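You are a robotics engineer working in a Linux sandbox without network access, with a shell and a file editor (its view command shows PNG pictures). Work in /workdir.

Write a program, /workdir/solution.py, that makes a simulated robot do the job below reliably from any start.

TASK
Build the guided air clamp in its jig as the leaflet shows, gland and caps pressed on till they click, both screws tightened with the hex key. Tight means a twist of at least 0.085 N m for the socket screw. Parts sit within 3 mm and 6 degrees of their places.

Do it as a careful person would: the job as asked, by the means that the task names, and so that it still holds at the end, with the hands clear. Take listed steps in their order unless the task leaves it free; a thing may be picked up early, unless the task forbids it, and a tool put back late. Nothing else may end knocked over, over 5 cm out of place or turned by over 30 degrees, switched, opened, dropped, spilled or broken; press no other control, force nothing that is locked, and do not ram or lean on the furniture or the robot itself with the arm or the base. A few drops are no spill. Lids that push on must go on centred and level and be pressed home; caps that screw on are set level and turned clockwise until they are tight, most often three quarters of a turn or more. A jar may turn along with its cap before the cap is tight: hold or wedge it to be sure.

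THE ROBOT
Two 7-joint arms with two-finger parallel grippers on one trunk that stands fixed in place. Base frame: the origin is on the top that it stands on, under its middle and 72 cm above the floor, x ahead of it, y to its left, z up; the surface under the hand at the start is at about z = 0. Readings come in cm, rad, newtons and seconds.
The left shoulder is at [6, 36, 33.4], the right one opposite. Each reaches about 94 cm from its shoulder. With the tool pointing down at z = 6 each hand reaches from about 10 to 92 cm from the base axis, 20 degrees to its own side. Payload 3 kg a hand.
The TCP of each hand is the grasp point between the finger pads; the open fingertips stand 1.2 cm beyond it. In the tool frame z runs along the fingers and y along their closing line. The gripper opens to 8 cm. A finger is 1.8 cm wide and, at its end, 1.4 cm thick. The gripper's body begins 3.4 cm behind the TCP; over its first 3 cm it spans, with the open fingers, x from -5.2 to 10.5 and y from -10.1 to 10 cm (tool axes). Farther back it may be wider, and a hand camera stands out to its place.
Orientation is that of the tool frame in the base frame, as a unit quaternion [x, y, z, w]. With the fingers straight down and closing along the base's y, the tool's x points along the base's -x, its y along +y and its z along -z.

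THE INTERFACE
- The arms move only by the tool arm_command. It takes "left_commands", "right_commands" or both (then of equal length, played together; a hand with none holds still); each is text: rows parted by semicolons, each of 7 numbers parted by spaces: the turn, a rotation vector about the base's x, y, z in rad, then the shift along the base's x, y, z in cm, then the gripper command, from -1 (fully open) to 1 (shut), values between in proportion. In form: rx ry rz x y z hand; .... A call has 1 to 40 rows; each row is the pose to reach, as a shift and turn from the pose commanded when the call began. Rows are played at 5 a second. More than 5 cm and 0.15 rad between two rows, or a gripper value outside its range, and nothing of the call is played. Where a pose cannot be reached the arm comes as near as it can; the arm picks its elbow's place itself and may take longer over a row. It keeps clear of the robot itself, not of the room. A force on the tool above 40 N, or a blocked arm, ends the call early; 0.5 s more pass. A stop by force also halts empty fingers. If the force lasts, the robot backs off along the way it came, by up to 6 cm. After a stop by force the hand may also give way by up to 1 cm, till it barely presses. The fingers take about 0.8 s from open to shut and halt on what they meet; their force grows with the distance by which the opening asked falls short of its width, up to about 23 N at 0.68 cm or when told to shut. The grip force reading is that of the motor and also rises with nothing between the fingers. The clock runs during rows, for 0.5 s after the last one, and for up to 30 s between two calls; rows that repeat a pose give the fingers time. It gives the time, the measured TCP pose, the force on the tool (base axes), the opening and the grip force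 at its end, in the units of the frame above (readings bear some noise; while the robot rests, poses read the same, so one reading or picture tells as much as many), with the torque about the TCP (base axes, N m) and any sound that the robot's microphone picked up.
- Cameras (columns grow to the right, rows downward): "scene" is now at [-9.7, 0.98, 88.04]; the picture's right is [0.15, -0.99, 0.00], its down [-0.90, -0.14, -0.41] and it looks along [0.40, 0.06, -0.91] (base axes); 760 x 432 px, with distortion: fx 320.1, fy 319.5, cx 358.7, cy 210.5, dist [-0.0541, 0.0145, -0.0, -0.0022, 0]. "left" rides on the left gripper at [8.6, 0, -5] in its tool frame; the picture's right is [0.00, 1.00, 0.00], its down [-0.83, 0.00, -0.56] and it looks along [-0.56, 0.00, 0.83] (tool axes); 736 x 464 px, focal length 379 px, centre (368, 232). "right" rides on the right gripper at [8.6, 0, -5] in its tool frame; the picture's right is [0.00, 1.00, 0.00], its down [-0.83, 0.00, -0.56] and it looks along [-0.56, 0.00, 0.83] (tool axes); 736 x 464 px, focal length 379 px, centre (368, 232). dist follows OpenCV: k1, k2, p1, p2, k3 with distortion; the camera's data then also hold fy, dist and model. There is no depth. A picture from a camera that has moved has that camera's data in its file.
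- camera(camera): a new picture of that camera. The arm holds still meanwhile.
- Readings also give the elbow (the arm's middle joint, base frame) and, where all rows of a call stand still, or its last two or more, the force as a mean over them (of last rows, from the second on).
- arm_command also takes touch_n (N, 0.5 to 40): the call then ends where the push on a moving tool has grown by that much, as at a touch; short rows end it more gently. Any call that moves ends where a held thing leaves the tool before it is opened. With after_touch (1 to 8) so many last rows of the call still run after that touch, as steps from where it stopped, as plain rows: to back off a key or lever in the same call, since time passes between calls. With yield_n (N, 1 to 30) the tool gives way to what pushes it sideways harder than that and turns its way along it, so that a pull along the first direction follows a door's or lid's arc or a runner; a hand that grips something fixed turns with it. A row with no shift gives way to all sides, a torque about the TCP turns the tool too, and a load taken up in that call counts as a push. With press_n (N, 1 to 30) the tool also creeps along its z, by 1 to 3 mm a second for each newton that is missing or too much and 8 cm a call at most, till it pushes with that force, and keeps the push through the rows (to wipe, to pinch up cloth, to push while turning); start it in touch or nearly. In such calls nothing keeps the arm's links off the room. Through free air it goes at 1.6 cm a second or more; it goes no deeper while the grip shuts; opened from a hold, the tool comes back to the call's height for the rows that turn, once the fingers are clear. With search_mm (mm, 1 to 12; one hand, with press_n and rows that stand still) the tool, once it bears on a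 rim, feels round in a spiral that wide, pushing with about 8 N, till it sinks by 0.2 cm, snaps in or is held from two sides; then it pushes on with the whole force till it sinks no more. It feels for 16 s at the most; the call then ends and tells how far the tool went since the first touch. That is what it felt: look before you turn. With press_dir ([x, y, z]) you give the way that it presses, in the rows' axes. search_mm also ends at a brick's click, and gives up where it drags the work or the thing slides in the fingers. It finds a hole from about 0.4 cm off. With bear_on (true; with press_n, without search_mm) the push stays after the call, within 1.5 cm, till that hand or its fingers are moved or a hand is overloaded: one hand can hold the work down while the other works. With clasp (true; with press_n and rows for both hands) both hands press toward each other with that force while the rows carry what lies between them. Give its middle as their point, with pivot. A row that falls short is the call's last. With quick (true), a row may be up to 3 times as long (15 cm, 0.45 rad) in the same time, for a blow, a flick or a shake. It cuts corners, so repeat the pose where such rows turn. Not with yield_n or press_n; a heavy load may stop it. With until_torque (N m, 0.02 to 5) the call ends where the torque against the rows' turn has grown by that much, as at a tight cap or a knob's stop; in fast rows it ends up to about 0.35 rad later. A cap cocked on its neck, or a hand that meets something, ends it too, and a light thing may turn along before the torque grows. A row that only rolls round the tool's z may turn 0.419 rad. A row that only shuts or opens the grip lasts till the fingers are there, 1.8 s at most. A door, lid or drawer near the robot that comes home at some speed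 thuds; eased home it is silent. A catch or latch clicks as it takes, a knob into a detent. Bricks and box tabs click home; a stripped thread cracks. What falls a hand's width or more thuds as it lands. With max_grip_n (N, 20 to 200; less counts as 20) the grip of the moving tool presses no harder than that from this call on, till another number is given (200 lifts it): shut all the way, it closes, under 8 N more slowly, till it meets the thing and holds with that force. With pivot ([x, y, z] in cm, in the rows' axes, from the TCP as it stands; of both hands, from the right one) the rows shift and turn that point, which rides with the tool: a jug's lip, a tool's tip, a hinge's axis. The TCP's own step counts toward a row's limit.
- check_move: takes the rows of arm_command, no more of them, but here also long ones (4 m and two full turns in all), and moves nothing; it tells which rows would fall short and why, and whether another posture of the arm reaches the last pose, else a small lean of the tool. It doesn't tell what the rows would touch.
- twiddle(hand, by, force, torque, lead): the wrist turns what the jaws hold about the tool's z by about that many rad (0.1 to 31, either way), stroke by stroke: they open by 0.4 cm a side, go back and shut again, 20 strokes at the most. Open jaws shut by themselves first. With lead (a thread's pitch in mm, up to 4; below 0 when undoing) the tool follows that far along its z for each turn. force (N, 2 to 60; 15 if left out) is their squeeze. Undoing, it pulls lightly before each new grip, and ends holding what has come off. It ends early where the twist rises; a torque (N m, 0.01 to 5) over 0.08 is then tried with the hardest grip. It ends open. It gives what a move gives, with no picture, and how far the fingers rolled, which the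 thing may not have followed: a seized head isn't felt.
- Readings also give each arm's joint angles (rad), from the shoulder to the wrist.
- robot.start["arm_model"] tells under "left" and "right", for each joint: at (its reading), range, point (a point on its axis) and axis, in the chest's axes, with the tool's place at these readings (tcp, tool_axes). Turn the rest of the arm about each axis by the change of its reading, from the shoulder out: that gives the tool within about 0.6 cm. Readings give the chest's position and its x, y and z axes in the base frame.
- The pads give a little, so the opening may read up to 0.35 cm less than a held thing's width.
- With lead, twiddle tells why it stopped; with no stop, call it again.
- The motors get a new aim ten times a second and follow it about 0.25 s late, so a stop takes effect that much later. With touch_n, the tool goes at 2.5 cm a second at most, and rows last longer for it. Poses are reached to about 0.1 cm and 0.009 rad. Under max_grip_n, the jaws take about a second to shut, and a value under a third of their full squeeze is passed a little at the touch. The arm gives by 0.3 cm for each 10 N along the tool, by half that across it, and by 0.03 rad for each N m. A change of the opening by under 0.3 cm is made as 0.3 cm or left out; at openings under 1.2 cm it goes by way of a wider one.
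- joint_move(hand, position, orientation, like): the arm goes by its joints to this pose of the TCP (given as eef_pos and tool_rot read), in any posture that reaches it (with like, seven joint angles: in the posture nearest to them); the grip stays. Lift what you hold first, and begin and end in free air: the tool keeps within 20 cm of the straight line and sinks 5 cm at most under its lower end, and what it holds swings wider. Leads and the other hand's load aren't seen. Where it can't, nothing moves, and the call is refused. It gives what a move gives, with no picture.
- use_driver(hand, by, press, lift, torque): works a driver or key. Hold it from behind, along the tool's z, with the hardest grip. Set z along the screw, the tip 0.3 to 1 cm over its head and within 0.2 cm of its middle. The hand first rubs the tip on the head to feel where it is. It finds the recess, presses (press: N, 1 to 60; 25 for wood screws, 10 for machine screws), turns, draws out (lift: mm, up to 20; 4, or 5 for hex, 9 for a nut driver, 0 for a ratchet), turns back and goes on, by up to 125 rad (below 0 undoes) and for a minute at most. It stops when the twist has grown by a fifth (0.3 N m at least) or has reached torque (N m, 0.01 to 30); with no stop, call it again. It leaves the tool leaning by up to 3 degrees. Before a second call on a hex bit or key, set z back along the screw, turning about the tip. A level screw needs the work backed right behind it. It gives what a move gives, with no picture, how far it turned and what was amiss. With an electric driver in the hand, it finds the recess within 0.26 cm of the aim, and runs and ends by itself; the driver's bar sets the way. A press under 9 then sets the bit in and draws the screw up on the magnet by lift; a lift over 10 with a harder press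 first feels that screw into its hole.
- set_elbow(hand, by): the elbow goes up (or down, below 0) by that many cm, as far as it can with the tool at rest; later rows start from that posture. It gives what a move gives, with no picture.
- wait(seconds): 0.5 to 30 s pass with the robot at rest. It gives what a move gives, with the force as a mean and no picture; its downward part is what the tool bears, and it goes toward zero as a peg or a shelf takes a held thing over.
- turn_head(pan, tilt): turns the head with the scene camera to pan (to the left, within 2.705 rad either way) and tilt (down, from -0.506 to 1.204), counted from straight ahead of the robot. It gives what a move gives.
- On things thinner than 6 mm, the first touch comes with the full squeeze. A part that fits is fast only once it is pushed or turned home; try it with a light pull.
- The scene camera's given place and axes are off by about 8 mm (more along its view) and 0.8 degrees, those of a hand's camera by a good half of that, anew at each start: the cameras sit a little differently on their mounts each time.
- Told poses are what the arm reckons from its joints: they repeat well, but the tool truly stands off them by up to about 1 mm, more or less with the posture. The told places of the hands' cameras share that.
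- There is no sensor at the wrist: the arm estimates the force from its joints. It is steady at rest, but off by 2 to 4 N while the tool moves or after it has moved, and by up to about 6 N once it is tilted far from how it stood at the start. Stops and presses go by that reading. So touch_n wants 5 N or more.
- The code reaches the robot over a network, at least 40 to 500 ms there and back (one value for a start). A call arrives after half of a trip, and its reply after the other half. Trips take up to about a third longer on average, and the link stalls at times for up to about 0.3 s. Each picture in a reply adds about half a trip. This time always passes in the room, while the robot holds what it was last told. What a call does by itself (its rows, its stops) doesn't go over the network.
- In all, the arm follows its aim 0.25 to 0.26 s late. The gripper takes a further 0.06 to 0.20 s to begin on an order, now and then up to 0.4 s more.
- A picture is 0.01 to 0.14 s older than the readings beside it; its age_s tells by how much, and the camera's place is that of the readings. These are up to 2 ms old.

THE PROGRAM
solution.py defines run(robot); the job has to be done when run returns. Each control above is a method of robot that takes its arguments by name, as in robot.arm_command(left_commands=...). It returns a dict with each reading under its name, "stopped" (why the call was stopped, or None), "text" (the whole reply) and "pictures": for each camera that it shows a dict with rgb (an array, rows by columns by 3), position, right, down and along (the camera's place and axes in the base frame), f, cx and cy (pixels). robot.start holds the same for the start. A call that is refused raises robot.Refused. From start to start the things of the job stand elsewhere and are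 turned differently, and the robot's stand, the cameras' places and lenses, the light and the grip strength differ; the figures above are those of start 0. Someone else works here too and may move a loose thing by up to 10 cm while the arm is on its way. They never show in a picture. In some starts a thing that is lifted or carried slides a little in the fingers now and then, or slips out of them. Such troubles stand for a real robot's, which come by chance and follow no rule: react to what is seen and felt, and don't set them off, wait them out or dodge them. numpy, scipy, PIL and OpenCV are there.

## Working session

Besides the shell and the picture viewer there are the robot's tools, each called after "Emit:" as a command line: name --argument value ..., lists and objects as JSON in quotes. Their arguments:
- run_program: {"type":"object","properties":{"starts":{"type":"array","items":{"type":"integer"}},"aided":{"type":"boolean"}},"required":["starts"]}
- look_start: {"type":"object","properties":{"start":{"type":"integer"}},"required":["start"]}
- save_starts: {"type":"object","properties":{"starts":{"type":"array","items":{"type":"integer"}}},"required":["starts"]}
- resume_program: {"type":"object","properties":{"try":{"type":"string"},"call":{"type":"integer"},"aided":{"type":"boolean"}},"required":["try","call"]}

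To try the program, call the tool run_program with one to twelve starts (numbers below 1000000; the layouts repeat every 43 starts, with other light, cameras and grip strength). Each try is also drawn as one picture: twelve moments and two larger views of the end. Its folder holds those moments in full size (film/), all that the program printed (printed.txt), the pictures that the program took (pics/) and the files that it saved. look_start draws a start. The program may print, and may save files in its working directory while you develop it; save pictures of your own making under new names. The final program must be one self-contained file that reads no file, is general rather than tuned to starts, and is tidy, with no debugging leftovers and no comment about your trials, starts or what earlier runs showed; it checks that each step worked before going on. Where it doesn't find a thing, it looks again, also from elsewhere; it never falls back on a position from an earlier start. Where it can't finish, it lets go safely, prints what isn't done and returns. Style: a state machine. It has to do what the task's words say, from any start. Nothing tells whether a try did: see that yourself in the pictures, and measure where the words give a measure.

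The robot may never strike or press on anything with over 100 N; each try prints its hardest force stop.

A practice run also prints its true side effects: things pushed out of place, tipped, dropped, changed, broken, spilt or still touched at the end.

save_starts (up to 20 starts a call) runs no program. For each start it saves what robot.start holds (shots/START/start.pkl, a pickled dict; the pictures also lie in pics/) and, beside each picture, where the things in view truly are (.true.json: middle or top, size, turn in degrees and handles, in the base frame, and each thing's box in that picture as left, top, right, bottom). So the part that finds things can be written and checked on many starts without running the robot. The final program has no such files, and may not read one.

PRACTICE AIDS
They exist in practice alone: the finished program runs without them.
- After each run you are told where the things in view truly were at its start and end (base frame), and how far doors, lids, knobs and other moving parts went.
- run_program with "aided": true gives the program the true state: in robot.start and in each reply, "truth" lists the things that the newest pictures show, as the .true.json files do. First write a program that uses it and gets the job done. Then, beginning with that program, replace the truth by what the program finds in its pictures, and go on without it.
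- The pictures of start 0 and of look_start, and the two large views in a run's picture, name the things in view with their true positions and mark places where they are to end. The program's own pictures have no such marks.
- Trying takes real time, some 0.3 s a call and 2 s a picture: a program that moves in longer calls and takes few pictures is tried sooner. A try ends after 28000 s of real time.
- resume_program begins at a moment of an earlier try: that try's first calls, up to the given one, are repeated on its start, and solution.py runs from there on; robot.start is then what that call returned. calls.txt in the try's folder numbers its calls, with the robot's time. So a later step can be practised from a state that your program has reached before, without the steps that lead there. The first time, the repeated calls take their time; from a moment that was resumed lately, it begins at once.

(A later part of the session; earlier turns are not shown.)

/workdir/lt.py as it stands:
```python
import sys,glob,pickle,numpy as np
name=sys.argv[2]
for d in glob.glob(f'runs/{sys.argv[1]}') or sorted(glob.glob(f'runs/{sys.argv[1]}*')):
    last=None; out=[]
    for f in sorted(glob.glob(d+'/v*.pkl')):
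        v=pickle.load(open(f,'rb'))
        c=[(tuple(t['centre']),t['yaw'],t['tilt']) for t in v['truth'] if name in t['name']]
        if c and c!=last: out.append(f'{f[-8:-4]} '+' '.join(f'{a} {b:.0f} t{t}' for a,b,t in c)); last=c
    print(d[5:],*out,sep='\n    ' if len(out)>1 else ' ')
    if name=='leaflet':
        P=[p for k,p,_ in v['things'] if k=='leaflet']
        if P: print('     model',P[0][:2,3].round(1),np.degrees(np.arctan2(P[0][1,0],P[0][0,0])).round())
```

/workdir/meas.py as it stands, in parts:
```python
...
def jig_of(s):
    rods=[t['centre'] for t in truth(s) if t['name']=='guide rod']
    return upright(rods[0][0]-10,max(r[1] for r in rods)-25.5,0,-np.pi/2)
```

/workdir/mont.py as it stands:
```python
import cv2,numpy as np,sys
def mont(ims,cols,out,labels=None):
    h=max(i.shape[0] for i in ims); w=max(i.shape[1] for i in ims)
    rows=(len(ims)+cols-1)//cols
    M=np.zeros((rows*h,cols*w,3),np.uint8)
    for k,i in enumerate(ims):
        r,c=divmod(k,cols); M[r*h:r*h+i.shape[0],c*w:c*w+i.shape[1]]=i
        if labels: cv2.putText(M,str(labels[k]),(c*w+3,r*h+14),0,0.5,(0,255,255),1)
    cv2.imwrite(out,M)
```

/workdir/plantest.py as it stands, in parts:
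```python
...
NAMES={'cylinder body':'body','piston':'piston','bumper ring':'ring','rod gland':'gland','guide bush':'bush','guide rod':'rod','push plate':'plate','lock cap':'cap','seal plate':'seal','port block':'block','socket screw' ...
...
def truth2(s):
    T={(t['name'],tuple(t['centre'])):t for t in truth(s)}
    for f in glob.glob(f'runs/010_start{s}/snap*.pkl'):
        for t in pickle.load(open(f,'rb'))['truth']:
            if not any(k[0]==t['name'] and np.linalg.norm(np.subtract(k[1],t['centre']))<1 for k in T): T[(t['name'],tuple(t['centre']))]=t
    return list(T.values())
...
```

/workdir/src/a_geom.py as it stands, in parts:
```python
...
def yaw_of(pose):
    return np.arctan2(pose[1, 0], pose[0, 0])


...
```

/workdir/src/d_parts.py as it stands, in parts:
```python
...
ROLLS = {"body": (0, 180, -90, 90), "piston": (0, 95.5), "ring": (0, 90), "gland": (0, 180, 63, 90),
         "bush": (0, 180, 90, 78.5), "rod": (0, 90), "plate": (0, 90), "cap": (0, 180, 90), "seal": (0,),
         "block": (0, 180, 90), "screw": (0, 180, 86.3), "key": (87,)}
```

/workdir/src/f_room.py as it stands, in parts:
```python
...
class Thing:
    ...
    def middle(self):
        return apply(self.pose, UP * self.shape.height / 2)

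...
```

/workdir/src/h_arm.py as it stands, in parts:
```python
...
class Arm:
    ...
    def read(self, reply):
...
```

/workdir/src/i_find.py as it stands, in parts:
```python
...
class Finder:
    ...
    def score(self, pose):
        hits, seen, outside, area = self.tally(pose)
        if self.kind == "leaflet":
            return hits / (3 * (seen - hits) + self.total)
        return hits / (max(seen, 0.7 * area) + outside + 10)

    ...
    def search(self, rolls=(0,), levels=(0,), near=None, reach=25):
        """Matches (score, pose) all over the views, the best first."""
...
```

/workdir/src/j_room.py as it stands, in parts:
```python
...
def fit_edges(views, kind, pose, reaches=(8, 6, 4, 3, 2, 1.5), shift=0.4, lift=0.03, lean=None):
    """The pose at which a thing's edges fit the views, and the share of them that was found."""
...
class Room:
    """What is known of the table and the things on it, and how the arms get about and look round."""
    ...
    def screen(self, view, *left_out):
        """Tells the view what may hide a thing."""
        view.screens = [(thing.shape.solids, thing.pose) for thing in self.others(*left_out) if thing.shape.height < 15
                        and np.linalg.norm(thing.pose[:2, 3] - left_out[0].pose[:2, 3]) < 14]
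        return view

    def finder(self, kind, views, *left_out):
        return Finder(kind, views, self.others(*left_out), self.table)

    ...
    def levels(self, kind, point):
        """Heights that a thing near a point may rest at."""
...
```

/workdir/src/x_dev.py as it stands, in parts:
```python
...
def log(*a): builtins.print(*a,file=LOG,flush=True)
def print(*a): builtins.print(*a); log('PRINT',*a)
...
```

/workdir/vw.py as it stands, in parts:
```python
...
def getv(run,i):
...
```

```bash
cd /workdir && cat > ext.py <<'E'
exec(open('plantest.py').read().split("if __name__")[0])
P=[];Ks=[]
for s in range(43):
    J=jig_of(s)
    for t in truth2(s):
        if t['name'] in NAMES and t['name']!='leaflet' and abs(t['centre'][1])<80: P.append((s,NAMES[t['name']],*t['centre'],t['tilt']))
    Ks.append((s,*J[:2,3].round(0),round(np.degrees(yaw_of(J)))))
print(sorted(P,key=lambda p:p[2])[:12]); print(sorted(P,key=lambda p:-p[2])[:5]); print(sorted(P,key=lambda p:-abs(p[3]))[:6])
print([p for p in P if p[5]>3]); print(' '.join(f'{s}:({x:.0f},{y:.0f},{a})' for s,x,y,a in Ks))
E
python ext.py | sed 's/np.float64//g'; python summ.py 042_start24 042_start25 042_start39 042_start44
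```

```text
[(39, 'cap', 1.6, -13.8, 0.8, 0), (34, 'ring', 4.2, 13.4, 0.5, 0), (17, 'gland', 7.4, 46.6, 0.9, 0), (24, 'seal', 8.0, -17.4, 0.4, 0), (13, 'seal', 8.4, -20.0, 0.4, 0), (17, 'block', 8.5, -3.0, 1.5, 0), (21, 'cap', 8.7, -18.2, 0.8, 0), (33, 'ring', 9.5, 18.2, 0.5, 0), (27, 'block', 9.6, -11.1, 1.5, 0), (40, 'screw', 9.7, 8.9, 1.9, 0), (4, 'screw', 9.8, -15.5, 1.9, 0), (22, 'block', 9.9, -11.6, 1.5, 0)]
[(4, 'gland', 60.4, 22.5, 0.9, 0), (8, 'bush', 54.7, 28.0, 1.3, 0), (39, 'bush', 54.3, 35.2, 1.3, 0), (9, 'bush', 53.8, 41.8, 1.3, 0), (15, 'screw', 53.8, -20.2, 1.9, 0)]
[(35, 'ring', 30.0, 67.1, 0.5, 0), (35, 'bush', 26.1, 61.7, 1.3, 0), (25, 'plate', 47.4, -59.7, 0.6, 0), (35, 'rod', 44.0, 55.5, 5.6, 0), (35, 'piston', 15.4, 50.3, 5.2, 0), (35, 'rod', 44.0, 49.5, 5.6, 0)]
[(9, 'screw', 45.2, 20.2, 2.0, 37)]
0:(34,0,-90) 1:(34,0,-90) 2:(34,0,-90) 3:(34,10,-90) 4:(34,0,-90) 5:(34,0,-90) 6:(29,5,-90) 7:(34,0,-90) 8:(34,10,-90) 9:(34,10,-90) 10:(34,-10,-90) 11:(34,5,-90) 12:(34,0,-90) 13:(29,-5,-90) 14:(34,0,-90) 15:(34,0,-90) 16:(34,-10,-90) 17:(24,5,-90) 18:(34,10,-90) 19:(29,5,-90) 20:(34,5,-90) 21:(34,10,-90) 22:(29,5,-90) 23:(34,5,-90) 24:(34,0,-90) 25:(34,-20,-90) 26:(34,0,-90) 27:(34,0,-90) 28:(29,5,-90) 29:(34,0,-90) 30:(34,0,-90) 31:(34,0,-90) 32:(29,0,-90) 33:(29,10,-90) 34:(29,-5,-90) 35:(34,30,-90) 36:(34,-10,-90) 37:(34,0,-90) 38:(34,5,-90) 39:(29,5,-90) 40:(34,15,-90) 41:(34,10,-90) 42:(34,5,-90)
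== 042_start24
   c183 rod: height 6.05
       search err [ 0.12 -0.21 -6.11]
   c203 rod: PRINT The rod slipped out of the fingers.
       REFUSED joint_move it found no way there; nothing moved [74.2 21.8 36. ]
       REFUSED joint_move it found no way there; nothing moved [74.2 21.8 42. ]
       REFUSED joint_move it found no way there; nothing moved [-19. 10.8 16.5]
       REFUSED joint_move it found no way there; nothing moved [-19. 10.8 26.5]
       REFUSED joint_move it found no way there; nothing moved [ 6. -10.6 25.6]
       SEEK rod [43.99 25.52 5.2 ] -> (array([-8.7 , 36.16, 0.62]), 'tilt', 92, 'TRUE [44.0, 25.5, 5.6] tilt 0 yaw -92.0') v86
   c322 rod: give_up call 322 t=621
       PRINT Not done: fit the rod, fit the plate, fit the cap, fit the cap, fit the cap, fit the seal, fit the block, fit the screw, fit the screw, tighten a screw, tighten a s
       END 627.9
== 042_start25
   c52 body: PLAN body left aside [20. 12. 0.] c6.1 tilt 55 from [13.63 0.13 3.02] grip [3.23 1.3 5.13]
   c140 gland: height 3.86
       search err [-0.02 -0.08 -3.67]
   c231 rod: height 6.14
       search err [ 0.12 0.1 -6.13]
   c322 cap: REFUSED joint_move it found no way there; nothing moved [ 21.6 -37.4 20.5]
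       REFUSED joint_move it found no way there; nothing moved [ 21.6 -37.4 30.5]
       REFUSED joint_move it found no way there; nothing moved [ 21.6 -37.4 20.5]
       REFUSED joint_move it found no way there; nothing moved [ 21.6 -37.4 20.5]
   c352 seal: PLAN seal right aside [ 34. -36. 0.] c13.1 tilt 15 from [ 51.39 -30.03 0.29] grip [ 0. -0.
       inspect v75 [ 0. -0. -0.02] [ 0. -0.5 -0. ] 0.04/129
       sight v76 [-0.01 0.08 -0. ] [ 0. 0. -0.5] 0.10/206
       SEEK seal [ 33.95 -35.98 0.33] -> (array([ 33.79, -35.91, 0.31]), 'tilt', 0, 'TRUE [33.8, -35.9, 0.4] tilt 0 yaw -14.0') v80
   c386 seal: PLAN seal left aside [ 18. -12. 0.] c0.7 tilt 5 from [ 33.79 -35.91 0.31] grip [-0. 0. 1.3
   c410 seal: inspect v88 [-0.01 0.03 -0.03] [-0.1 -0.3 0. ] 0.36/182
   c435 block: SEAT block None v93
   c458 screw: sight v96 [-0.08 0.04 -0. ] [-0. -0. -0.] 0.52/94
   c478 screw: PLAN screw right aside [ 48. -62. 0.] c0.6 tilt 10 from [ 52.38 -39.8 1.88] grip [ 0. -0. 
   c501 screw: SEAT screw None v106
   c526 key: give_up call 526 t=1030
       PRINT Not done: tighten a screw, tighten a screw, put the key back.
       END 1032.7
== 042_start39
   c175 bush: height 1.49
       search err [-0.05 -0.04 -1.5 ]
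   c296 cap: sight v62 [-0.18 0.04 -0. ] [-0. -0. 0.] 0.03/89 alt
       SEEK cap [ 48.98 -19.54 0.81] -> (array([ 42.98, -17.26, 0.75]), 'tilt', 0, 'TRUE [43.0, -17.2, 0.8] tilt 0 yaw 76.0') v66
   c333 cap: REFUSED joint_move it found no way there; nothing moved [ 1.6 -13.9 30.5]
       inspect v73 [0.02 0.02 0.02] [-0. -1.6 -0. ] 0.39/66
   c432 screw: SEAT screw 0.53 v87
   c472 key: PRINT The key slipped out of the fingers.
       SEEK key [ 39.05 -21.9 7.03] -> (array([ 44.53, -42.39, 0.42]), 'tilt', 73, '') v103
   c510 key: give_up call 510 t=894
       PRINT Not done: put the key back, tighten a screw, tighten a screw, put the key back.
       END 897.4
== 042_start44
   c208 rod: height 6.09
       search err [-0.16 -0.13 -0.11]
       search err [-0.23 -0.04 -0.99]
       inspect v52 [-0.03 -0. -0.01] [ 0. -0.1 0. ] 0.54/96
       height 5.94
       search err [-0.19 0.11 -0.9 ]
       search err [-0.28 0.94 -4.99]
       SEAT rod None v53
       SEAT rod None v54
       SEEK rod [35.02 2.97 6.74] -> (array([40.93, 15.62, 0.5 ]), 'tilt', 89, 'TRUE [39.8, 16.4, 0.5] tilt 90 yaw -129.0') v58
   c252 rod: inspect v61 [ 0.03 0. -0.13] [ 0. 0.1 -0. ] 0.29/83
   c272 plate: height 2.17
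       search err [-0.24 -0.02 -0.65]
       search err [ 0.39 0.28 -0.05]
       inspect v66 [-0.07 -0. -0.04] [-0. 6.2 0. ] 0.95/104
       height 2.12
       search err [ 0.07 -0.04 -0.63]
       search err [-0.06 -0.25 -0.07]
       inspect v67 [-0.1 0. -0.05] [ 0. 7.6 -0. ] 0.98/104
       height 2.10
       search err [-0.24 -0.02 -0.58]
       search err [ 0.3 0.2 -0.06]
       PRINT Trouble: the plate does not go in.
       put_back call 311 t=712
   c321 plate: height 1.36
       search err [ 0.29 -0.01 -0.11]
       search err [0.11 0.13 0. ]
       inspect v73 [-0.17 -0. -0.07] [-0. 8.2 0.1] 1.00/104 alt
       height 2.08
       search err [ 0.08 0. -0.76]
       search err [ 0.13 -0.07 -0.03]
       inspect v74 [-0.13 -0. -0.06] [0. 4.8 0. ] 0.94/106 alt
       height 2.08
       search err [ 0.07 0.14 -0.61]
       search err [-0.01 -0.03 -0.22]
       PRINT Trouble: the plate does not go in.
       put_back call 354 t=859
       inspect v75 [-0.12 0. -0.05] [-0. 4.4 -0. ] 0.35/144 alt
       height 0.95
   c364 plate: height 2.08
       search err [ 0.01 -0.12 -0.84]
       search err [ 0.04 -0.16 -0.02]
       inspect v80 [-0.15 0. -0.06] [-0. 11. 0.1] 0.93/104
       height 2.09
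       search err [-0.02 -0.13 -0.84]
       search err [ 0.02 0.1 -0.05]
       inspect v81 [-0.14 -0. -0.08] [ 0. 5.7 -0. ] 1.00/106 alt
       height 2.08
       search err [ 0.04 -0.08 -0.76]
       search err [ 0.23 -0.04 -0.03]
       PRINT Trouble: the plate does not go in.
       put_back call 397 t=975
       inspect v82 [-0.01 -0. -0.02] [ 0. 2.1 -0. ] 0.25/107
       height 0.72
   c407 plate: height 2.12
       search err [-0.09 -0.16 -0.88]
       search err [0.51 0.15 0.05]
       inspect v87 [-0.14 0. -0.06] [-0.1 10.7 0.3] 0.94/104
       height 2.13
       search err [-0.1 -0.07 -0.81]
       search err [ 0.05 -0.2 -0.06]
       inspect v88 [-0.14 -0. -0.07] [0. 4.8 0. ] 0.99/106 alt
       height 2.11
       search err [ 0.04 -0.14 -0.76]
       search err [-0.14 0.14 -0.08]
       PRINT Trouble: the plate does not go in.
       put_back call 440 t=1093
       height 0.63
       sight v90 [0.13 0.04 0. ] [ 0. 0. -0.7] 0.52/163 alt
   c450 plate: SEEK key [ 43.96 -27.1 7.42] -> (array([ 45.48, -27.75, 10.64]), 'tilt', 1, '') v95
   c462 plate: height 2.11
       search err [-0.03 -0.05 -0.85]
       search err [ 0.16 -0.15 -0.06]
       inspect v99 [-0.15 0. -0.06] [-0. 11.2 0.2] 0.92/104
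       height 2.10
       search err [ 0.01 -0.11 -0.82]
       search err [ 0.15 -0.09 -0.04]
       inspect v100 [-0.13 -0. -0.08] [0. 5.3 0. ] 0.84/106 alt
       height 2.11
       search err [ 0.03 -0.09 -0.83]
       search err [0.2 0.18 0.01]
       PRINT Trouble: the plate does not go in.
       give_up call 494 t=1227
       PRINT Not done: fit the plate, fit the cap, fit the cap, fit the cap, fit the seal, fit the block, fit the screw, fit the screw, tighten a screw, tighten a screw, put the
       END 1244.2
```

```bash
cd /workdir && awk '/choose call 183/,/choose call 272/' runs/042_start44/log.txt | cut -c1-170 | head -90; python lt.py 042_start44 "guide rod"
```

```text
042_start44
    v001 (44.0, 25.5, 5.6) -90 t0 (44.0, 19.5, 5.6) -90 t0
    v047 (44.0, 25.5, 5.6) -90 t0 (35.0, -3.1, 14.0) -90 t0
    v048 (44.0, 25.5, 5.6) -90 t0 (34.9, -3.0, 6.8) -90 t1
    v051 (34.9, 3.1, 14.0) -135 t0 (34.9, -3.0, 6.8) -90 t1
    v052 (34.7, 3.5, 14.2) -137 t9 (34.9, -2.9, 6.8) -90 t0
    v053 (39.7, 16.3, 0.5) -127 t90 (34.9, -3.0, 6.8) -90 t0
    v054 (39.8, 16.4, 0.5) -129 t90 (34.9, -3.0, 6.8) -90 t0
    v061 (35.1, 3.0, 15.6) -43 t179 (34.9, -3.0, 6.8) -90 t0
    v062 (34.9, 2.9, 6.8) -43 t180 (34.9, -3.0, 6.8) -90 t0
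    v066 (35.0, 3.1, 6.8) -43 t179 (34.9, -2.8, 6.8) -92 t0
    v067 (35.0, 2.9, 6.8) -43 t179 (35.0, -3.0, 6.8) -101 t0
    v068 (35.0, 3.1, 6.8) -44 t179 (31.9, -12.8, 0.5) 38 t90
    v073 (35.0, 3.0, 6.8) -44 t179 (31.9, -12.8, 0.5) 38 t90
    v074 (35.1, 3.1, 6.8) -44 t179 (31.9, -12.8, 0.5) 38 t90
    v075 (35.0, 3.1, 6.8) -44 t178 (31.9, -12.8, 0.5) 38 t90
    v080 (35.0, 2.9, 6.8) -44 t179 (31.9, -12.8, 0.5) 38 t90
    v081 (35.0, 3.1, 6.8) -44 t178 (31.9, -12.8, 0.5) 38 t90
    v087 (35.0, 3.0, 6.8) -44 t180 (31.9, -12.8, 0.5) 38 t90
    v088 (35.0, 3.0, 6.8) -45 t179 (31.9, -12.8, 0.5) 38 t90
    v089 (34.9, 3.1, 6.8) -45 t178 (31.9, -12.8, 0.5) 38 t90
    v099 (35.0, 3.0, 6.8) -44 t179 (31.9, -12.8, 0.5) 38 t90
    v100 (35.1, 3.1, 6.8) -43 t178 (31.9, -12.8, 0.5) 38 t90
```

```bash
cd /workdir && grep -n "" runs/042_start44/log.txt | sed -n '/choose call 208/,/choose call 272/p' | cut -c1-170 | head -70; python vw.py 042_start44 56,57,58,59,60,61 "(0,0,736,464)" 0.68
```

```text
129:choose call 208 t=422 rod
130:   PLAN rod right seat c0.2 tilt 20 from [44.02 25.43  5.58] grip [-0.    0.    7.94] w 1
131:      SWING left to [46.3 67.1 35.7] at [46.3, 67.14, 35.67] like [-0.66 -0.02  0.01  2.   -0.02  1.35 -0.04] got [-0.15 -0.03 -0.5   2.   -0.04  1.35 -0.03] None
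132:grasp call 216 t=441 
133:      sight v50 [ 0.03  0.04 -0.  ] [-0.  0.  0.] 0.66/112
134:      sight v50 [ 0.2   0.01 -0.  ] [ 0.  0. -0.] 0.67/112
135:      [3 ] z=8.33 err [ 0.01 -0.01  0.  ] f [1.0, -1.4, -1.0] w 0.92   
136:insert call 224 t=456 
137:      inspect v51 [-0.01 -0.03 -0.  ] [0.1 3.1 0. ] 0.67/98
138:      inspect v51 [ 0.01 -0.03  0.03] [0.  2.1 0. ] 0.65/113
139:      inspect v51 [-0.03 -0.02 -0.03] [-0.   1.4 -0. ] 0.51/81
140:      inspect v51 [-0.05 -0.03 -0.07] [-0.2 -0.1 -0.1] 0.66/102
141:      inspect v51 [ 0.02 -0.01  0.06] [0.1 1.  0. ] 0.58/117
142:      inspect v51 [-0.11 -0.02 -0.15] [0.1 0.3 0. ] 0.47/83
143:      inspect v51 [-0.01  0.05  0.02] [-0.  -0.7 -0. ] 0.56/111
144:      measure_work v51 [-0.01 -0.02  0.03] [ 0.2  0.1 -0.5] 0.88/662
145:      [13 touch_=6.0] z=15.61 err [0.05 0.02 1.19] f [-0.6, 0.1, 1.0] w 0.92 stopped in row 6 (right hand): the force on the tool changed  
146:      height 6.09
147:      [10 press_=10 search=3] z=15.50 err [-0.16 -0.13 -0.11] f [3.9, -0.6, 9.3] w 0.92   
148:      [10 press_=10 search=3] z=14.51 err [-0.23 -0.04 -0.99] f [0.5, -0.4, 1.0] w 0.92 stopped in row 10 (right hand): it sank and bears again, or   
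149:insert call 231 t=497 
150:      inspect v52 [-0.03 -0.   -0.01] [ 0.  -0.1  0. ] 0.54/96
151:      inspect v52 [-0.04  0.01 -0.02] [ 0.1 -0.8  0. ] 0.48/109
152:      inspect v52 [-0.01 -0.01 -0.  ] [ 0.3 -1.2  0.1] 0.62/84
153:      inspect v52 [-0.07  0.01 -0.07] [-0.  -0.5 -0. ] 0.58/100
154:      inspect v52 [ 0.01 -0.   -0.03] [0.3 2.5 0.1] 0.56/120
155:      inspect v52 [0.   0.01 0.05] [ 0.1 -2.   0. ] 0.52/100
156:      inspect v52 [-0.02 -0.   -0.03] [-0.2 -0.6 -0.1] 0.65/115
157:      measure_work v52 [-0.02  0.   -0.  ] [ 0.   0.1 -0.5] 0.82/653
158:      [13 touch_=6.0] z=15.42 err [0.04 0.01 1.04] f [-1.2, -0.6, -0.2] w 0.92 stopped in row 8 (right hand): the force on the tool changed  
159:      height 5.94
160:      [10 press_=10 search=3] z=14.52 err [-0.19  0.11 -0.9 ] f [-0.8, 0.4, 0.7] w 0.92 stopped in row 10 (right hand): it sank and bears again, or   
161:      [10 press_=10 search=3] z=9.53 err [-0.28  0.94 -4.99] f [1.5, -1.6, 1.6] w 0.92 stopped in row 10 (right hand): it sank and bears again, or   
162:check_seat call 239 t=520 
163:      measure_work v53 [-0.03 -0.07 -0.05] [-0.1  0.  -0.4] 0.78/569
164:      seen_in_seat v53 [0.01 0.07 0.11] [] 0.15/98
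165:      seen_in_seat v53 [-0.   -0.01 -0.01] [] 0.19/100
166:      SEAT rod None v53
167:      measure_work v54 [ 0.02 -0.07  0.03] [ 0.  -0.  -0.4] 0.87/714
168:      seen_in_seat v54 [0.03 0.04 0.04] [] 0.24/98
169:      seen_in_seat v54 [ 0. -0.  0.] [] 0.29/100
170:      SEAT rod None v54
171:   SEEK rod [35.02  2.97  6.74] -> (array([40.93, 15.62,  0.5 ]), 'tilt', 89, 'TRUE [39.8, 16.4, 0.5] tilt 90 yaw -129.0') v58
172:choose call 252 t=536 rod
173:   PLAN rod right seat c1.0 tilt 20 from [40.93 15.62  0.5 ] grip [1.01 0.   7.46] w 1
174:grasp call 255 t=540 
175:      sight v60 [ 0.15 -0.01 -0.  ] [-0.1 -0.1  1. ] 0.42/101
176:      sight v60 [ 0.17 -0.25 -0.01] [-0.9 -1.1 -1.4] 0.64/91
177:      [3 ] z=1.50 err [ 0.01 -0.01 -0.02] f [0.9, -1.1, 0.5] w 0.88   
178:insert call 263 t=556 
179:      inspect v61 [ 0.03  0.   -0.13] [ 0.   0.1 -0. ] 0.29/83
180:      inspect v61 [ 0.15  0.   -0.1 ] [-0.   0.6 -0. ] 0.35/85
181:      inspect v61 [-0.07 -0.03 -0.06] [ 0.1 -0.4 -0.1] 0.41/94
182:      inspect v61 [ 0.14  0.03 -0.06] [-0.   1.1 -0. ] 0.32/74
183:      inspect v61 [ 0.12 -0.01 -0.1 ] [-0.   1.2  0. ] 0.24/85
184:      inspect v61 [-0.04  0.01 -0.13] [-0.  -1.8  0. ] 0.31/96
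185:      inspect v61 [0.09 0.02 0.12] [ 0.  -0.3 -0.1] 0.38/86
186:      measure_work v61 [-0.08 -0.12  0.02] [-0.1 -0.  -1.2] 0.70/412
187:      [27 touch_=8] z=8.96 err [-0.05  0.08  0.31] f [0.8, 0.2, -0.2] w 0.88 stopped in row 27 (right hand): the force on the tool change  
188:      height -0.04
189:check_seat call 270 t=572 
190:      measure_work v62 [-0.11 -0.2   0.02] [-0.1  0.1  0.3] 0.66/238
191:      seen_in_seat v62 [-0.04  0.03 -0.02] [] 0.73/60
192:      seen_in_seat v62 [-0.05  0.03 -0.06] [] 0.44/61
193:      SEAT rod -0.02 v62
194:choose call 272 t=575 plate
```

View /workdir/v/a.png

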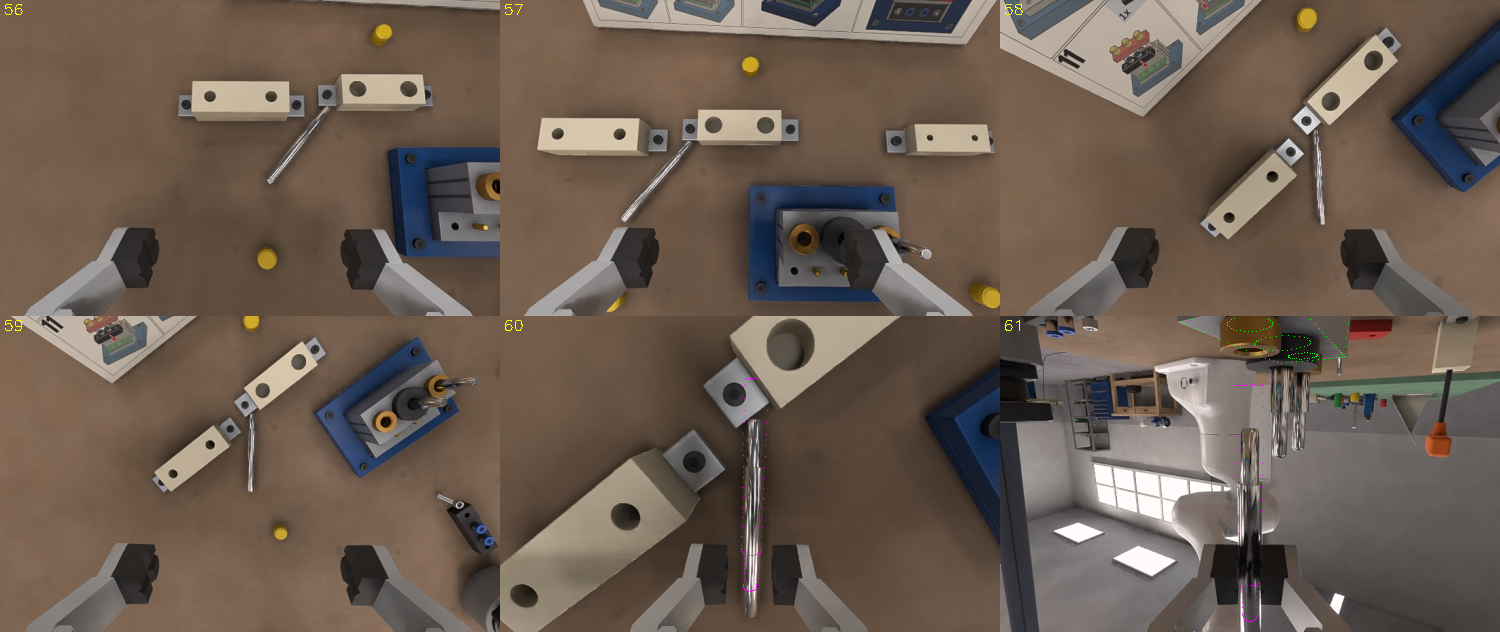

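```bash
cd /workdir && grep -n "" runs/042_start39/log.txt | sed -n '/choose call 472/,$p' | cut -c1-170 | head -30; python lt.py 042_start39 "hex key"; python vw.py 042_start39 93,94,100,101,102,103 "(0,0,736,464)" 0.68
```

```text
301:choose call 472 t=834 key
302:   PLAN key left seat c2.4 tilt 0 from [ 39.03 -22.01   7.44] grip [ 0.   -0.   13.45] w 1.92
303:grasp call 480 t=853 
304:      sight v93 [-0.05  0.05  0.  ] [-0.  -0.   0.1] 0.87/52
305:      [3 ] z=13.87 err [-0.02  0.    0.01] f [0.4, -0.5, 3.8] w 1.97   
306:      [10 ] z=28.93 err [-0.04  0.06 -2.52] f [-0.3, -0.2, 2.4] w 0.0 stopped in row 7 (left hand): the held thing left the tool;   
307:note_drop call 486 t=863 
308:PRINT The key slipped out of the fingers.
309:back_off call 486 t=863 
310:      [3 ] z=28.97 err [-0.01 -0.02  0.04] f [0.0, 0.1, 2.2] w 0.82  thud 
311:search call 487 t=864 
312:   SEEK key [ 39.05 -21.9    7.03] -> (array([ 44.53, -42.39,   0.42]), 'tilt', 73, '') v103
313:choose call 510 t=894 key
314:give_up call 510 t=894 
315:PRINT Not done: put the key back, tighten a screw, tighten a screw, put the key back.
316:END 897.4
042_start39 v001 (39.0, -22.0, 7.5) -90 t0
```

View /workdir/v/a.png

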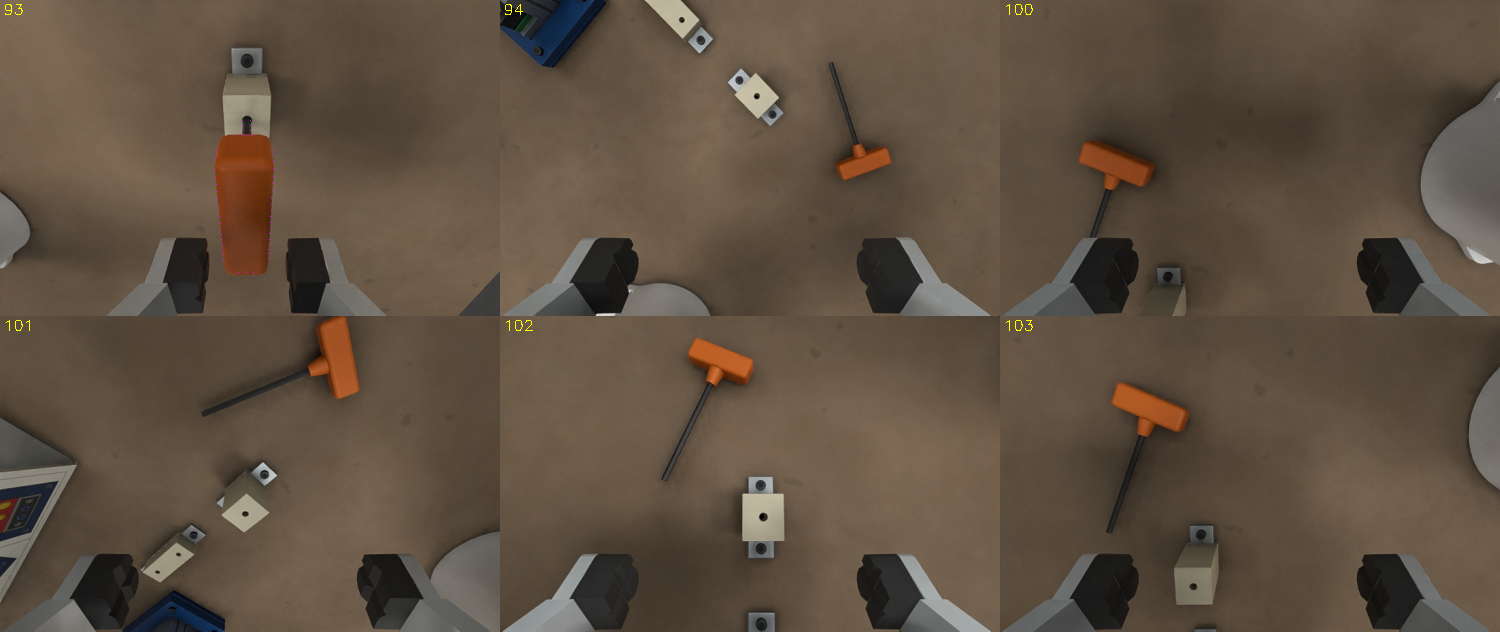

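```bash
cd /workdir && grep -H -B3 "slipped out of the fingers" runs/0[3-4]*/log.txt | grep -v "sight\|note_drop" | sed 's/runs\///; s/\/log.txt//' | cut -c1-170 | tail -40; ls -d runs/0[34]*_start* | wc -l
```

```text
033_start8-      [3 ] z=1.54 err [0.   0.   0.01] f [-0.5, -0.6, 1.3] w 2.97   
033_start8-      [11 ] z=9.28 err [ -0.03   0.03 -11.22] f [-0.2, -1.2, -1.3] w 0.0 stopped in row 5 (left hand): the held thing left the tool;   
033_start8:PRINT The plate slipped out of the fingers.
--
037_start4-      [3 ] z=5.15 err [0.01 0.   0.  ] f [-2.0, 2.0, -2.4] w 3.99   
037_start4-      [11 ] z=14.67 err [-0.03 -0.05 -8.52] f [-0.7, 1.4, -2.8] w 0.0 stopped in row 6 (right hand): the held thing left the tool;  
037_start4:PRINT The body slipped out of the fingers.
--
037_start4-      [3 ] z=7.86 err [-0.02 -0.02  0.05] f [-1.1, 0.1, -0.8] w 0.92   
037_start4-      [10 ] z=21.50 err [ 0.04  0.01 -4.34] f [-2.7, 0.1, -1.7] w 0.0 stopped in row 7 (right hand): the held thing left the tool;  
037_start4:PRINT The piston slipped out of the fingers.
--
039_start17-aim_key call 569 t=1006 
039_start17-      [13 ] z=21.74 err [-0.09 -0.1   0.05] f [-0.5, 0.6, -0.9] w 0.0 stopped in row 11 (left hand): the held thing left the tool;  
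039_start17:PRINT The key slipped out of the fingers.
--
039_start34-      [3 ] z=1.76 err [0. 0. 0.] f [-0.4, 1.6, -0.7] w 2.18   
039_start34:PRINT The ring slipped out of the fingers.
--
042_start24-      [3 ] z=8.27 err [ 0.01 -0.01  0.  ] f [-2.1, 1.5, -2.0] w 0.93   
042_start24-      [10 ] z=18.89 err [-0.09 -0.02 -7.05] f [-1.1, 1.3, -2.0] w 0.0 stopped in row 6 (right hand): the held thing left the tool;  
042_start24:PRINT The rod slipped out of the fingers.
--
042_start39-      [3 ] z=13.87 err [-0.02  0.    0.01] f [0.4, -0.5, 3.8] w 1.97   
042_start39-      [10 ] z=28.93 err [-0.04  0.06 -2.52] f [-0.3, -0.2, 2.4] w 0.0 stopped in row 7 (left hand): the held thing left the tool;   
042_start39:PRINT The key slipped out of the fingers.
38
```

```bash
cd /workdir && cat > ins.py <<'E'
import sys,glob,re
kinds=sys.argv[1].split(',')
for pat in sys.argv[2:]:
  for d in sorted(glob.glob(f'/workdir/runs/{pat}*')):
    try: L=[re.sub(r' +',' ',l.strip()) for l in open(d+'/log.txt')]
    except FileNotFoundError: continue
    cur=None; i=0
    while i<len(L):
        l=L[i]; i+=1
        m=re.match(r'choose call (\d+) t=(\d+) ?(\w*)',l)
        if m: cur=m[3]
        if l.startswith('insert call') and cur in kinds:
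            fits=[];h=[];mw='';s=''
            while i<len(L) and not re.match(r'\w+ call',L[i]):
                m=re.match(r'inspect (v\d+) (.*) (\d\.\d\d)/(\d+)$',L[i])
                if m: fits.append((float(m[3])*min(1,int(m[4])/max(30,fits[0][3] if fits else 1))-.13*bool(fits),m[1],[float(x) for x in re.findall(r'-?\d+\.\d*',m[2])],int(m[4]),len(fits),m[3]))
                if L[i].startswith('height'): h.append(L[i][7:])
                if 'search' in L[i]: s+=' '+re.search(r'err (\[.*?\])',L[i])[1]
                i+=1
            if fits:
                b=max(fits); print(d.split('/')[-1][:3]+'_'+d.split('start')[-1],cur,b[1],'k',b[4],'x %.2f z %.2f p %.1f'%(b[2][0],b[2][2],b[2][4]),b[5],'h',*h,s)
E
python ins.py rod 037 039 042 | cut -c1-130
```

```text
037_0 rod v61 k 0 x -0.02 z 0.01 p -0.6 0.81 h -0.11 
037_0 rod v65 k 0 x -0.01 z -0.02 p 0.1 0.85 h -0.13 
039_1 rod v53 k 0 x 0.01 z 0.07 p -0.3 0.65 h -0.14 
039_1 rod v57 k 0 x 0.02 z 0.01 p -0.7 0.84 h -0.01 
039_10 rod v61 k 0 x 0.01 z 0.01 p -0.3 0.83 h -0.02 
039_10 rod v65 k 0 x 0.00 z -0.00 p -0.4 0.92 h -0.07 
039_17 rod v54 k 0 x 0.03 z 0.03 p -0.5 0.83 h 0.03 
039_17 rod v58 k 0 x -0.04 z 0.01 p -0.6 0.65 h -0.03 
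039_2 rod v51 k 0 x -0.02 z -0.00 p -0.5 0.88 h -0.03 
039_2 rod v55 k 0 x -0.01 z 0.05 p -0.3 0.83 h -0.07 
039_25 rod v51 k 0 x -0.00 z -0.02 p -0.4 0.89 h 0.01 
039_25 rod v55 k 0 x -0.06 z -0.07 p -0.3 0.80 h 0.03 
039_3 rod v51 k 0 x 0.00 z 0.03 p -0.5 0.82 h -0.08 
039_3 rod v55 k 0 x 0.06 z 0.05 p -0.7 0.79 h -0.03 
039_34 rod v63 k 0 x -0.00 z 0.00 p -0.5 0.86 h 0.01 
039_34 rod v67 k 0 x 0.03 z 0.02 p -0.7 0.89 h -0.04 
039_6 rod v47 k 0 x 0.03 z 0.02 p -0.3 0.73 h -0.08 
039_6 rod v51 k 0 x -0.00 z -0.04 p -0.2 0.73 h 0.04 
042_10 rod v55 k 0 x 0.03 z 0.01 p -0.1 0.79 h -0.04 
042_10 rod v59 k 0 x 0.01 z 0.00 p -0.5 0.91 h -0.09 
042_13 rod v47 k 0 x 0.06 z 0.05 p -0.6 0.84 h -0.03 
042_13 rod v51 k 0 x 0.04 z 0.03 p -0.9 0.87 h -0.02 
042_24 rod v47 k 0 x 0.01 z -0.01 p -1.8 0.83 h 6.05  [ 0.12 -0.21 -6.11]
042_25 rod v51 k 0 x 0.02 z -0.01 p -0.6 0.83 h 0.07 
042_25 rod v55 k 0 x 0.02 z -0.04 p 1.9 0.86 h 6.14  [ 0.12 0.1 -6.13]
042_35 rod v44 k 0 x 0.02 z 0.00 p -0.1 0.72 h 0.06 
042_35 rod v48 k 0 x 0.03 z 0.04 p 0.8 0.74 h 0.04 
042_36 rod v51 k 0 x 0.02 z 0.01 p -0.3 0.75 h -0.04 
042_36 rod v55 k 0 x 0.02 z 0.00 p -0.6 0.92 h -0.05 
042_39 rod v47 k 0 x 0.01 z 0.02 p -0.7 0.70 h -0.06 
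042_39 rod v51 k 0 x -0.01 z -0.01 p -0.5 0.88 h -0.01 
042_41 rod v55 k 0 x 0.05 z -0.01 p -0.6 0.87 h -0.02 
042_41 rod v59 k 0 x 0.02 z 0.02 p -0.3 0.87 h 0.01 
042_44 rod v47 k 0 x 0.02 z 0.03 p -0.6 0.84 h 0.01 
042_44 rod v51 k 0 x -0.01 z -0.00 p 3.1 0.67 h 6.09  [-0.16 -0.13 -0.11] [-0.23 -0.04 -0.99]
042_44 rod v52 k 0 x -0.03 z -0.01 p -0.1 0.54 h 5.94  [-0.19 0.11 -0.9 ] [-0.28 0.94 -4.99]
042_44 rod v61 k 0 x 0.03 z -0.13 p 0.1 0.29 h -0.04 
```

```bash
cd /workdir && python ins.py body,piston,ring,gland,bush,plate,cap,seal,block,screw,key 037 039 042 | grep -v "042_44 plate" | awk '{x=$7<0?-$7:$7; z=$9<0?-$9:$9; p=$11<0?-$11:$11; h=$14<0?-$14:$14; lim=($2=="gland"||$2=="cap")?0.62:0.33; if (x>0.16||z>0.16||p>2||h>lim) print}' | cut -c1-130; python ins.py body,piston,ring,gland,bush,plate,cap,seal,block,screw,key 037 039 042 | wc -l
```

```text
037_0 screw v93 k 4 x 0.00 z 0.04 p -2.1 0.82 h -0.01 
037_4 piston v39 k 0 x 0.01 z 0.03 p -3.6 0.90 h 0.11 
039_1 gland v41 k 0 x -0.06 z 0.04 p 2.2 0.88 h 0.16 
039_1 screw v94 k 0 x 0.00 z 0.00 p 0.8 0.52 h 0.81 
039_1 screw v95 k 1 x 0.00 z 0.01 p -0.4 0.85 h 0.73 
039_1 screw v96 k 0 x -0.01 z 0.01 p -0.2 0.76 h 0.70 
039_1 screw v113 k 0 x -0.06 z 0.00 p 0.3 0.75 h 1.58 
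039_1 screw v114 k 0 x -0.03 z 0.03 p -0.3 0.78 h 1.52 
039_1 screw v115 k 0 x -0.03 z 0.03 p -0.3 0.76 h 0.89 
039_10 gland v49 k 0 x -0.02 z 0.03 p 2.2 0.84 h 0.16 
039_2 screw v83 k 0 x 0.02 z 0.01 p -1.8 0.69 h 1.33 
039_2 screw v88 k 0 x -0.02 z 0.01 p -2.9 0.84 h -0.01 
039_3 screw v92 k 0 x -0.07 z 0.04 p -3.5 0.69 h -0.01 
039_3 key v99 k 0 x -0.12 z 0.03 p 2.1 0.86 h 0.04  [ 0.03 -0.22 -0.02] [ 0.14 -0.07 -4.6 ]
042_10 gland v43 k 0 x 0.00 z 0.07 p 2.3 0.84 h 3.79  [-0.01 0.18 -3.68]
042_10 key v108 k 0 x 0.05 z -0.06 p -0.4 0.77 h 4.69  [ 0.06 0.06 -4.6 ]
042_13 key v98 k 0 x -0.01 z -0.07 p 0.1 0.89 h 4.72  [ 0.3 -0.05 -4.62]
042_25 gland v39 k 0 x -0.02 z -0.02 p 0.8 0.71 h 3.86  [-0.02 -0.08 -3.67]
042_25 screw v97 k 0 x -0.03 z 0.01 p -2.6 0.78 h 0.07 
042_35 cap v68 k 0 x -0.17 z 0.07 p 0.3 0.91 h 0.06 
042_35 screw v84 k 0 x -0.04 z 0.04 p -2.4 0.62 h -0.02 
042_35 screw v88 k 0 x -0.01 z 0.05 p -2.3 0.84 h -0.00 
042_36 gland v39 k 0 x -0.05 z 0.05 p 2.2 0.84 h 0.15 
042_36 bush v47 k 0 x 0.04 z 0.06 p -0.6 0.80 h 1.42  [ 0.38 -0.04 -1.39]
042_36 screw v96 k 0 x -0.05 z 0.03 p -2.1 0.77 h -0.03 
042_39 bush v43 k 0 x 0.05 z 0.10 p 0.9 0.77 h 1.49  [-0.05 -0.04 -1.5 ]
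042_39 screw v90 k 0 x -0.08 z 0.10 p -2.2 0.88 h 0.04 
042_41 body v31 k 0 x 0.02 z 0.00 p -0.2 0.91 h 1.08  [-0.12 -0.15 -1.06]
042_9 body v29 k 0 x -0.04 z 0.01 p -0.5 0.81 h 1.17  [ 0.03 0.14 -1.2 ]
287
```

```bash
cd /workdir && head -20 meas.py | cut -c1-200; cat > idt.py <<'E'
exec(open('vw.py').read().split("if __name__")[0])
import time
def mkroom(v):
    room=Room.__new__(Room); room.things=v.things; room.table=v.d['table']; return room
def desc(k,p): t=Thing(k,p); return f"{t.middle.round(2)} axis {p[:3,2].round(2)}"
if __name__=='__main__':
    run,kind=sys.argv[1:3]; V=[getv(run,i) for i in sys.argv[3].split(',')]; room=mkroom(V[-1]); point=np.array(eval(sys.argv[4]),float)
    f=room.finder(kind,V); t0=time.time()
    for s,p in f.search(ROLLS[kind],room.levels(kind,point),point,12)[:8]:
        for v in V: room.screen(v,Thing(kind,p))
        q,sh=fit_edges(V,kind,p,(5,4,3,2,1.5),0.2)
        print(round(s,2),desc(kind,p),'->',round(f.score(q),2),round(sh,2),desc(kind,q))
    print(time.time()-t0)
E
python idt.py 042_start39 key 101,102,103 "(45,-33,0)"; python idt.py 042_start39 key 94 "(45,-33,0)"; python idt.py 042_start44 rod 56,57,58 "(40,16,0)";  python vw.py 042_start44 56u,57u,58u,60u "(0,0,736,464)" 1
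```

```text
import pickle,glob,json,time
import numpy as np
np.set_printoptions(precision=3,suppress=True,linewidth=170)
for f in ('a_geom','b_shape','c_view','d_parts','e_kin','f_room','g_plan','h_arm','i_find','j_room','k_job'): exec(open(f'src/{f}.py').read())
from mont import mont
def snap(run,i): return pickle.load(open(f'runs/{run}/snap{i:03d}.pkl','rb'))
def load(run,i,mount=np.eye(4)):
    d=snap(run,i); return View(d['pic'],mount,d.get('w',8))
def draw(item,zoom=3,pad=15):
    v,sh,pose,cam=item
    px,n,shown=trace(*item)
    lo=np.maximum(px.min(0)-pad,0).astype(int); hi=np.minimum(px.max(0)+pad,v.size).astype(int)
    if (hi<=lo).any(): return np.zeros((5,5,3),np.uint8)
    im=cv2.resize(np.ascontiguousarray(v.rgb[lo[1]:hi[1],lo[0]:hi[0],::-1]).astype(np.uint8),None,fx=zoom,fy=zoom,interpolation=cv2.INTER_CUBIC)
    for p in px[shown]: cv2.circle(im,tuple(np.round((p-lo+0.5)*zoom-0.5).astype(int)),1,(255,0,255),-1)
    return im
def cam_of(v,c): return v.told@frame(c[:3],turn(c[3:6]))
def truth(s):
    T={}
    for f in glob.glob(f'shots/{s%43}/pics/*.true.json'):
0.61 [ 38.52 -39.91   0.64] axis [0.9  0.43 0.05] -> 0.61 0.14 [ 38.56 -39.88   0.64] axis [0.89 0.45 0.06]
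0.6 [ 44.29 -42.41   0.64] axis [-0.26  0.96  0.05] -> 0.6 0.22 [ 44.21 -42.44   0.64] axis [-0.22  0.97  0.06]
0.3047614097595215
0.62 [ 44.99 -42.37   0.64] axis [-0.36  0.93  0.05] -> 0.6 0.18 [ 45.03 -42.32   0.64] axis [-0.34  0.94  0.05]
0.57 [ 38.27 -39.18   0.64] axis [0.96 0.29 0.05] -> 0.56 0.11 [ 38.27 -39.13   0.64] axis [0.95 0.31 0.05]
0.09909939765930176
0.7 [40.9  15.55  0.5 ] axis [-0.79  0.62  0.  ] -> 0.7 0.5 [40.93 15.62  0.5 ] axis [-0.79  0.61  0.01]
0.61 [38.08 17.67  0.5 ] axis [ 0.77 -0.63  0.  ] -> 0.58 0.49 [38.04 17.67  0.51] axis [ 0.8  -0.6   0.02]
0.27 [39.93 16.4   5.2 ] axis [0. 0. 1.] -> 0.27 0.23 [39.88 16.35  5.2 ] axis [-0. -0.  1.]
0.27 [40.54 15.95  5.2 ] axis [0. 0. 1.] -> 0.25 0.25 [40.67 15.98  5.2 ] axis [-0. -0.  1.]
0.26 [38.69 17.36  5.2 ] axis [0. 0. 1.] -> 0.26 0.23 [38.7  17.34  5.2 ] axis [0. 0. 1.]
0.2636427879333496
```

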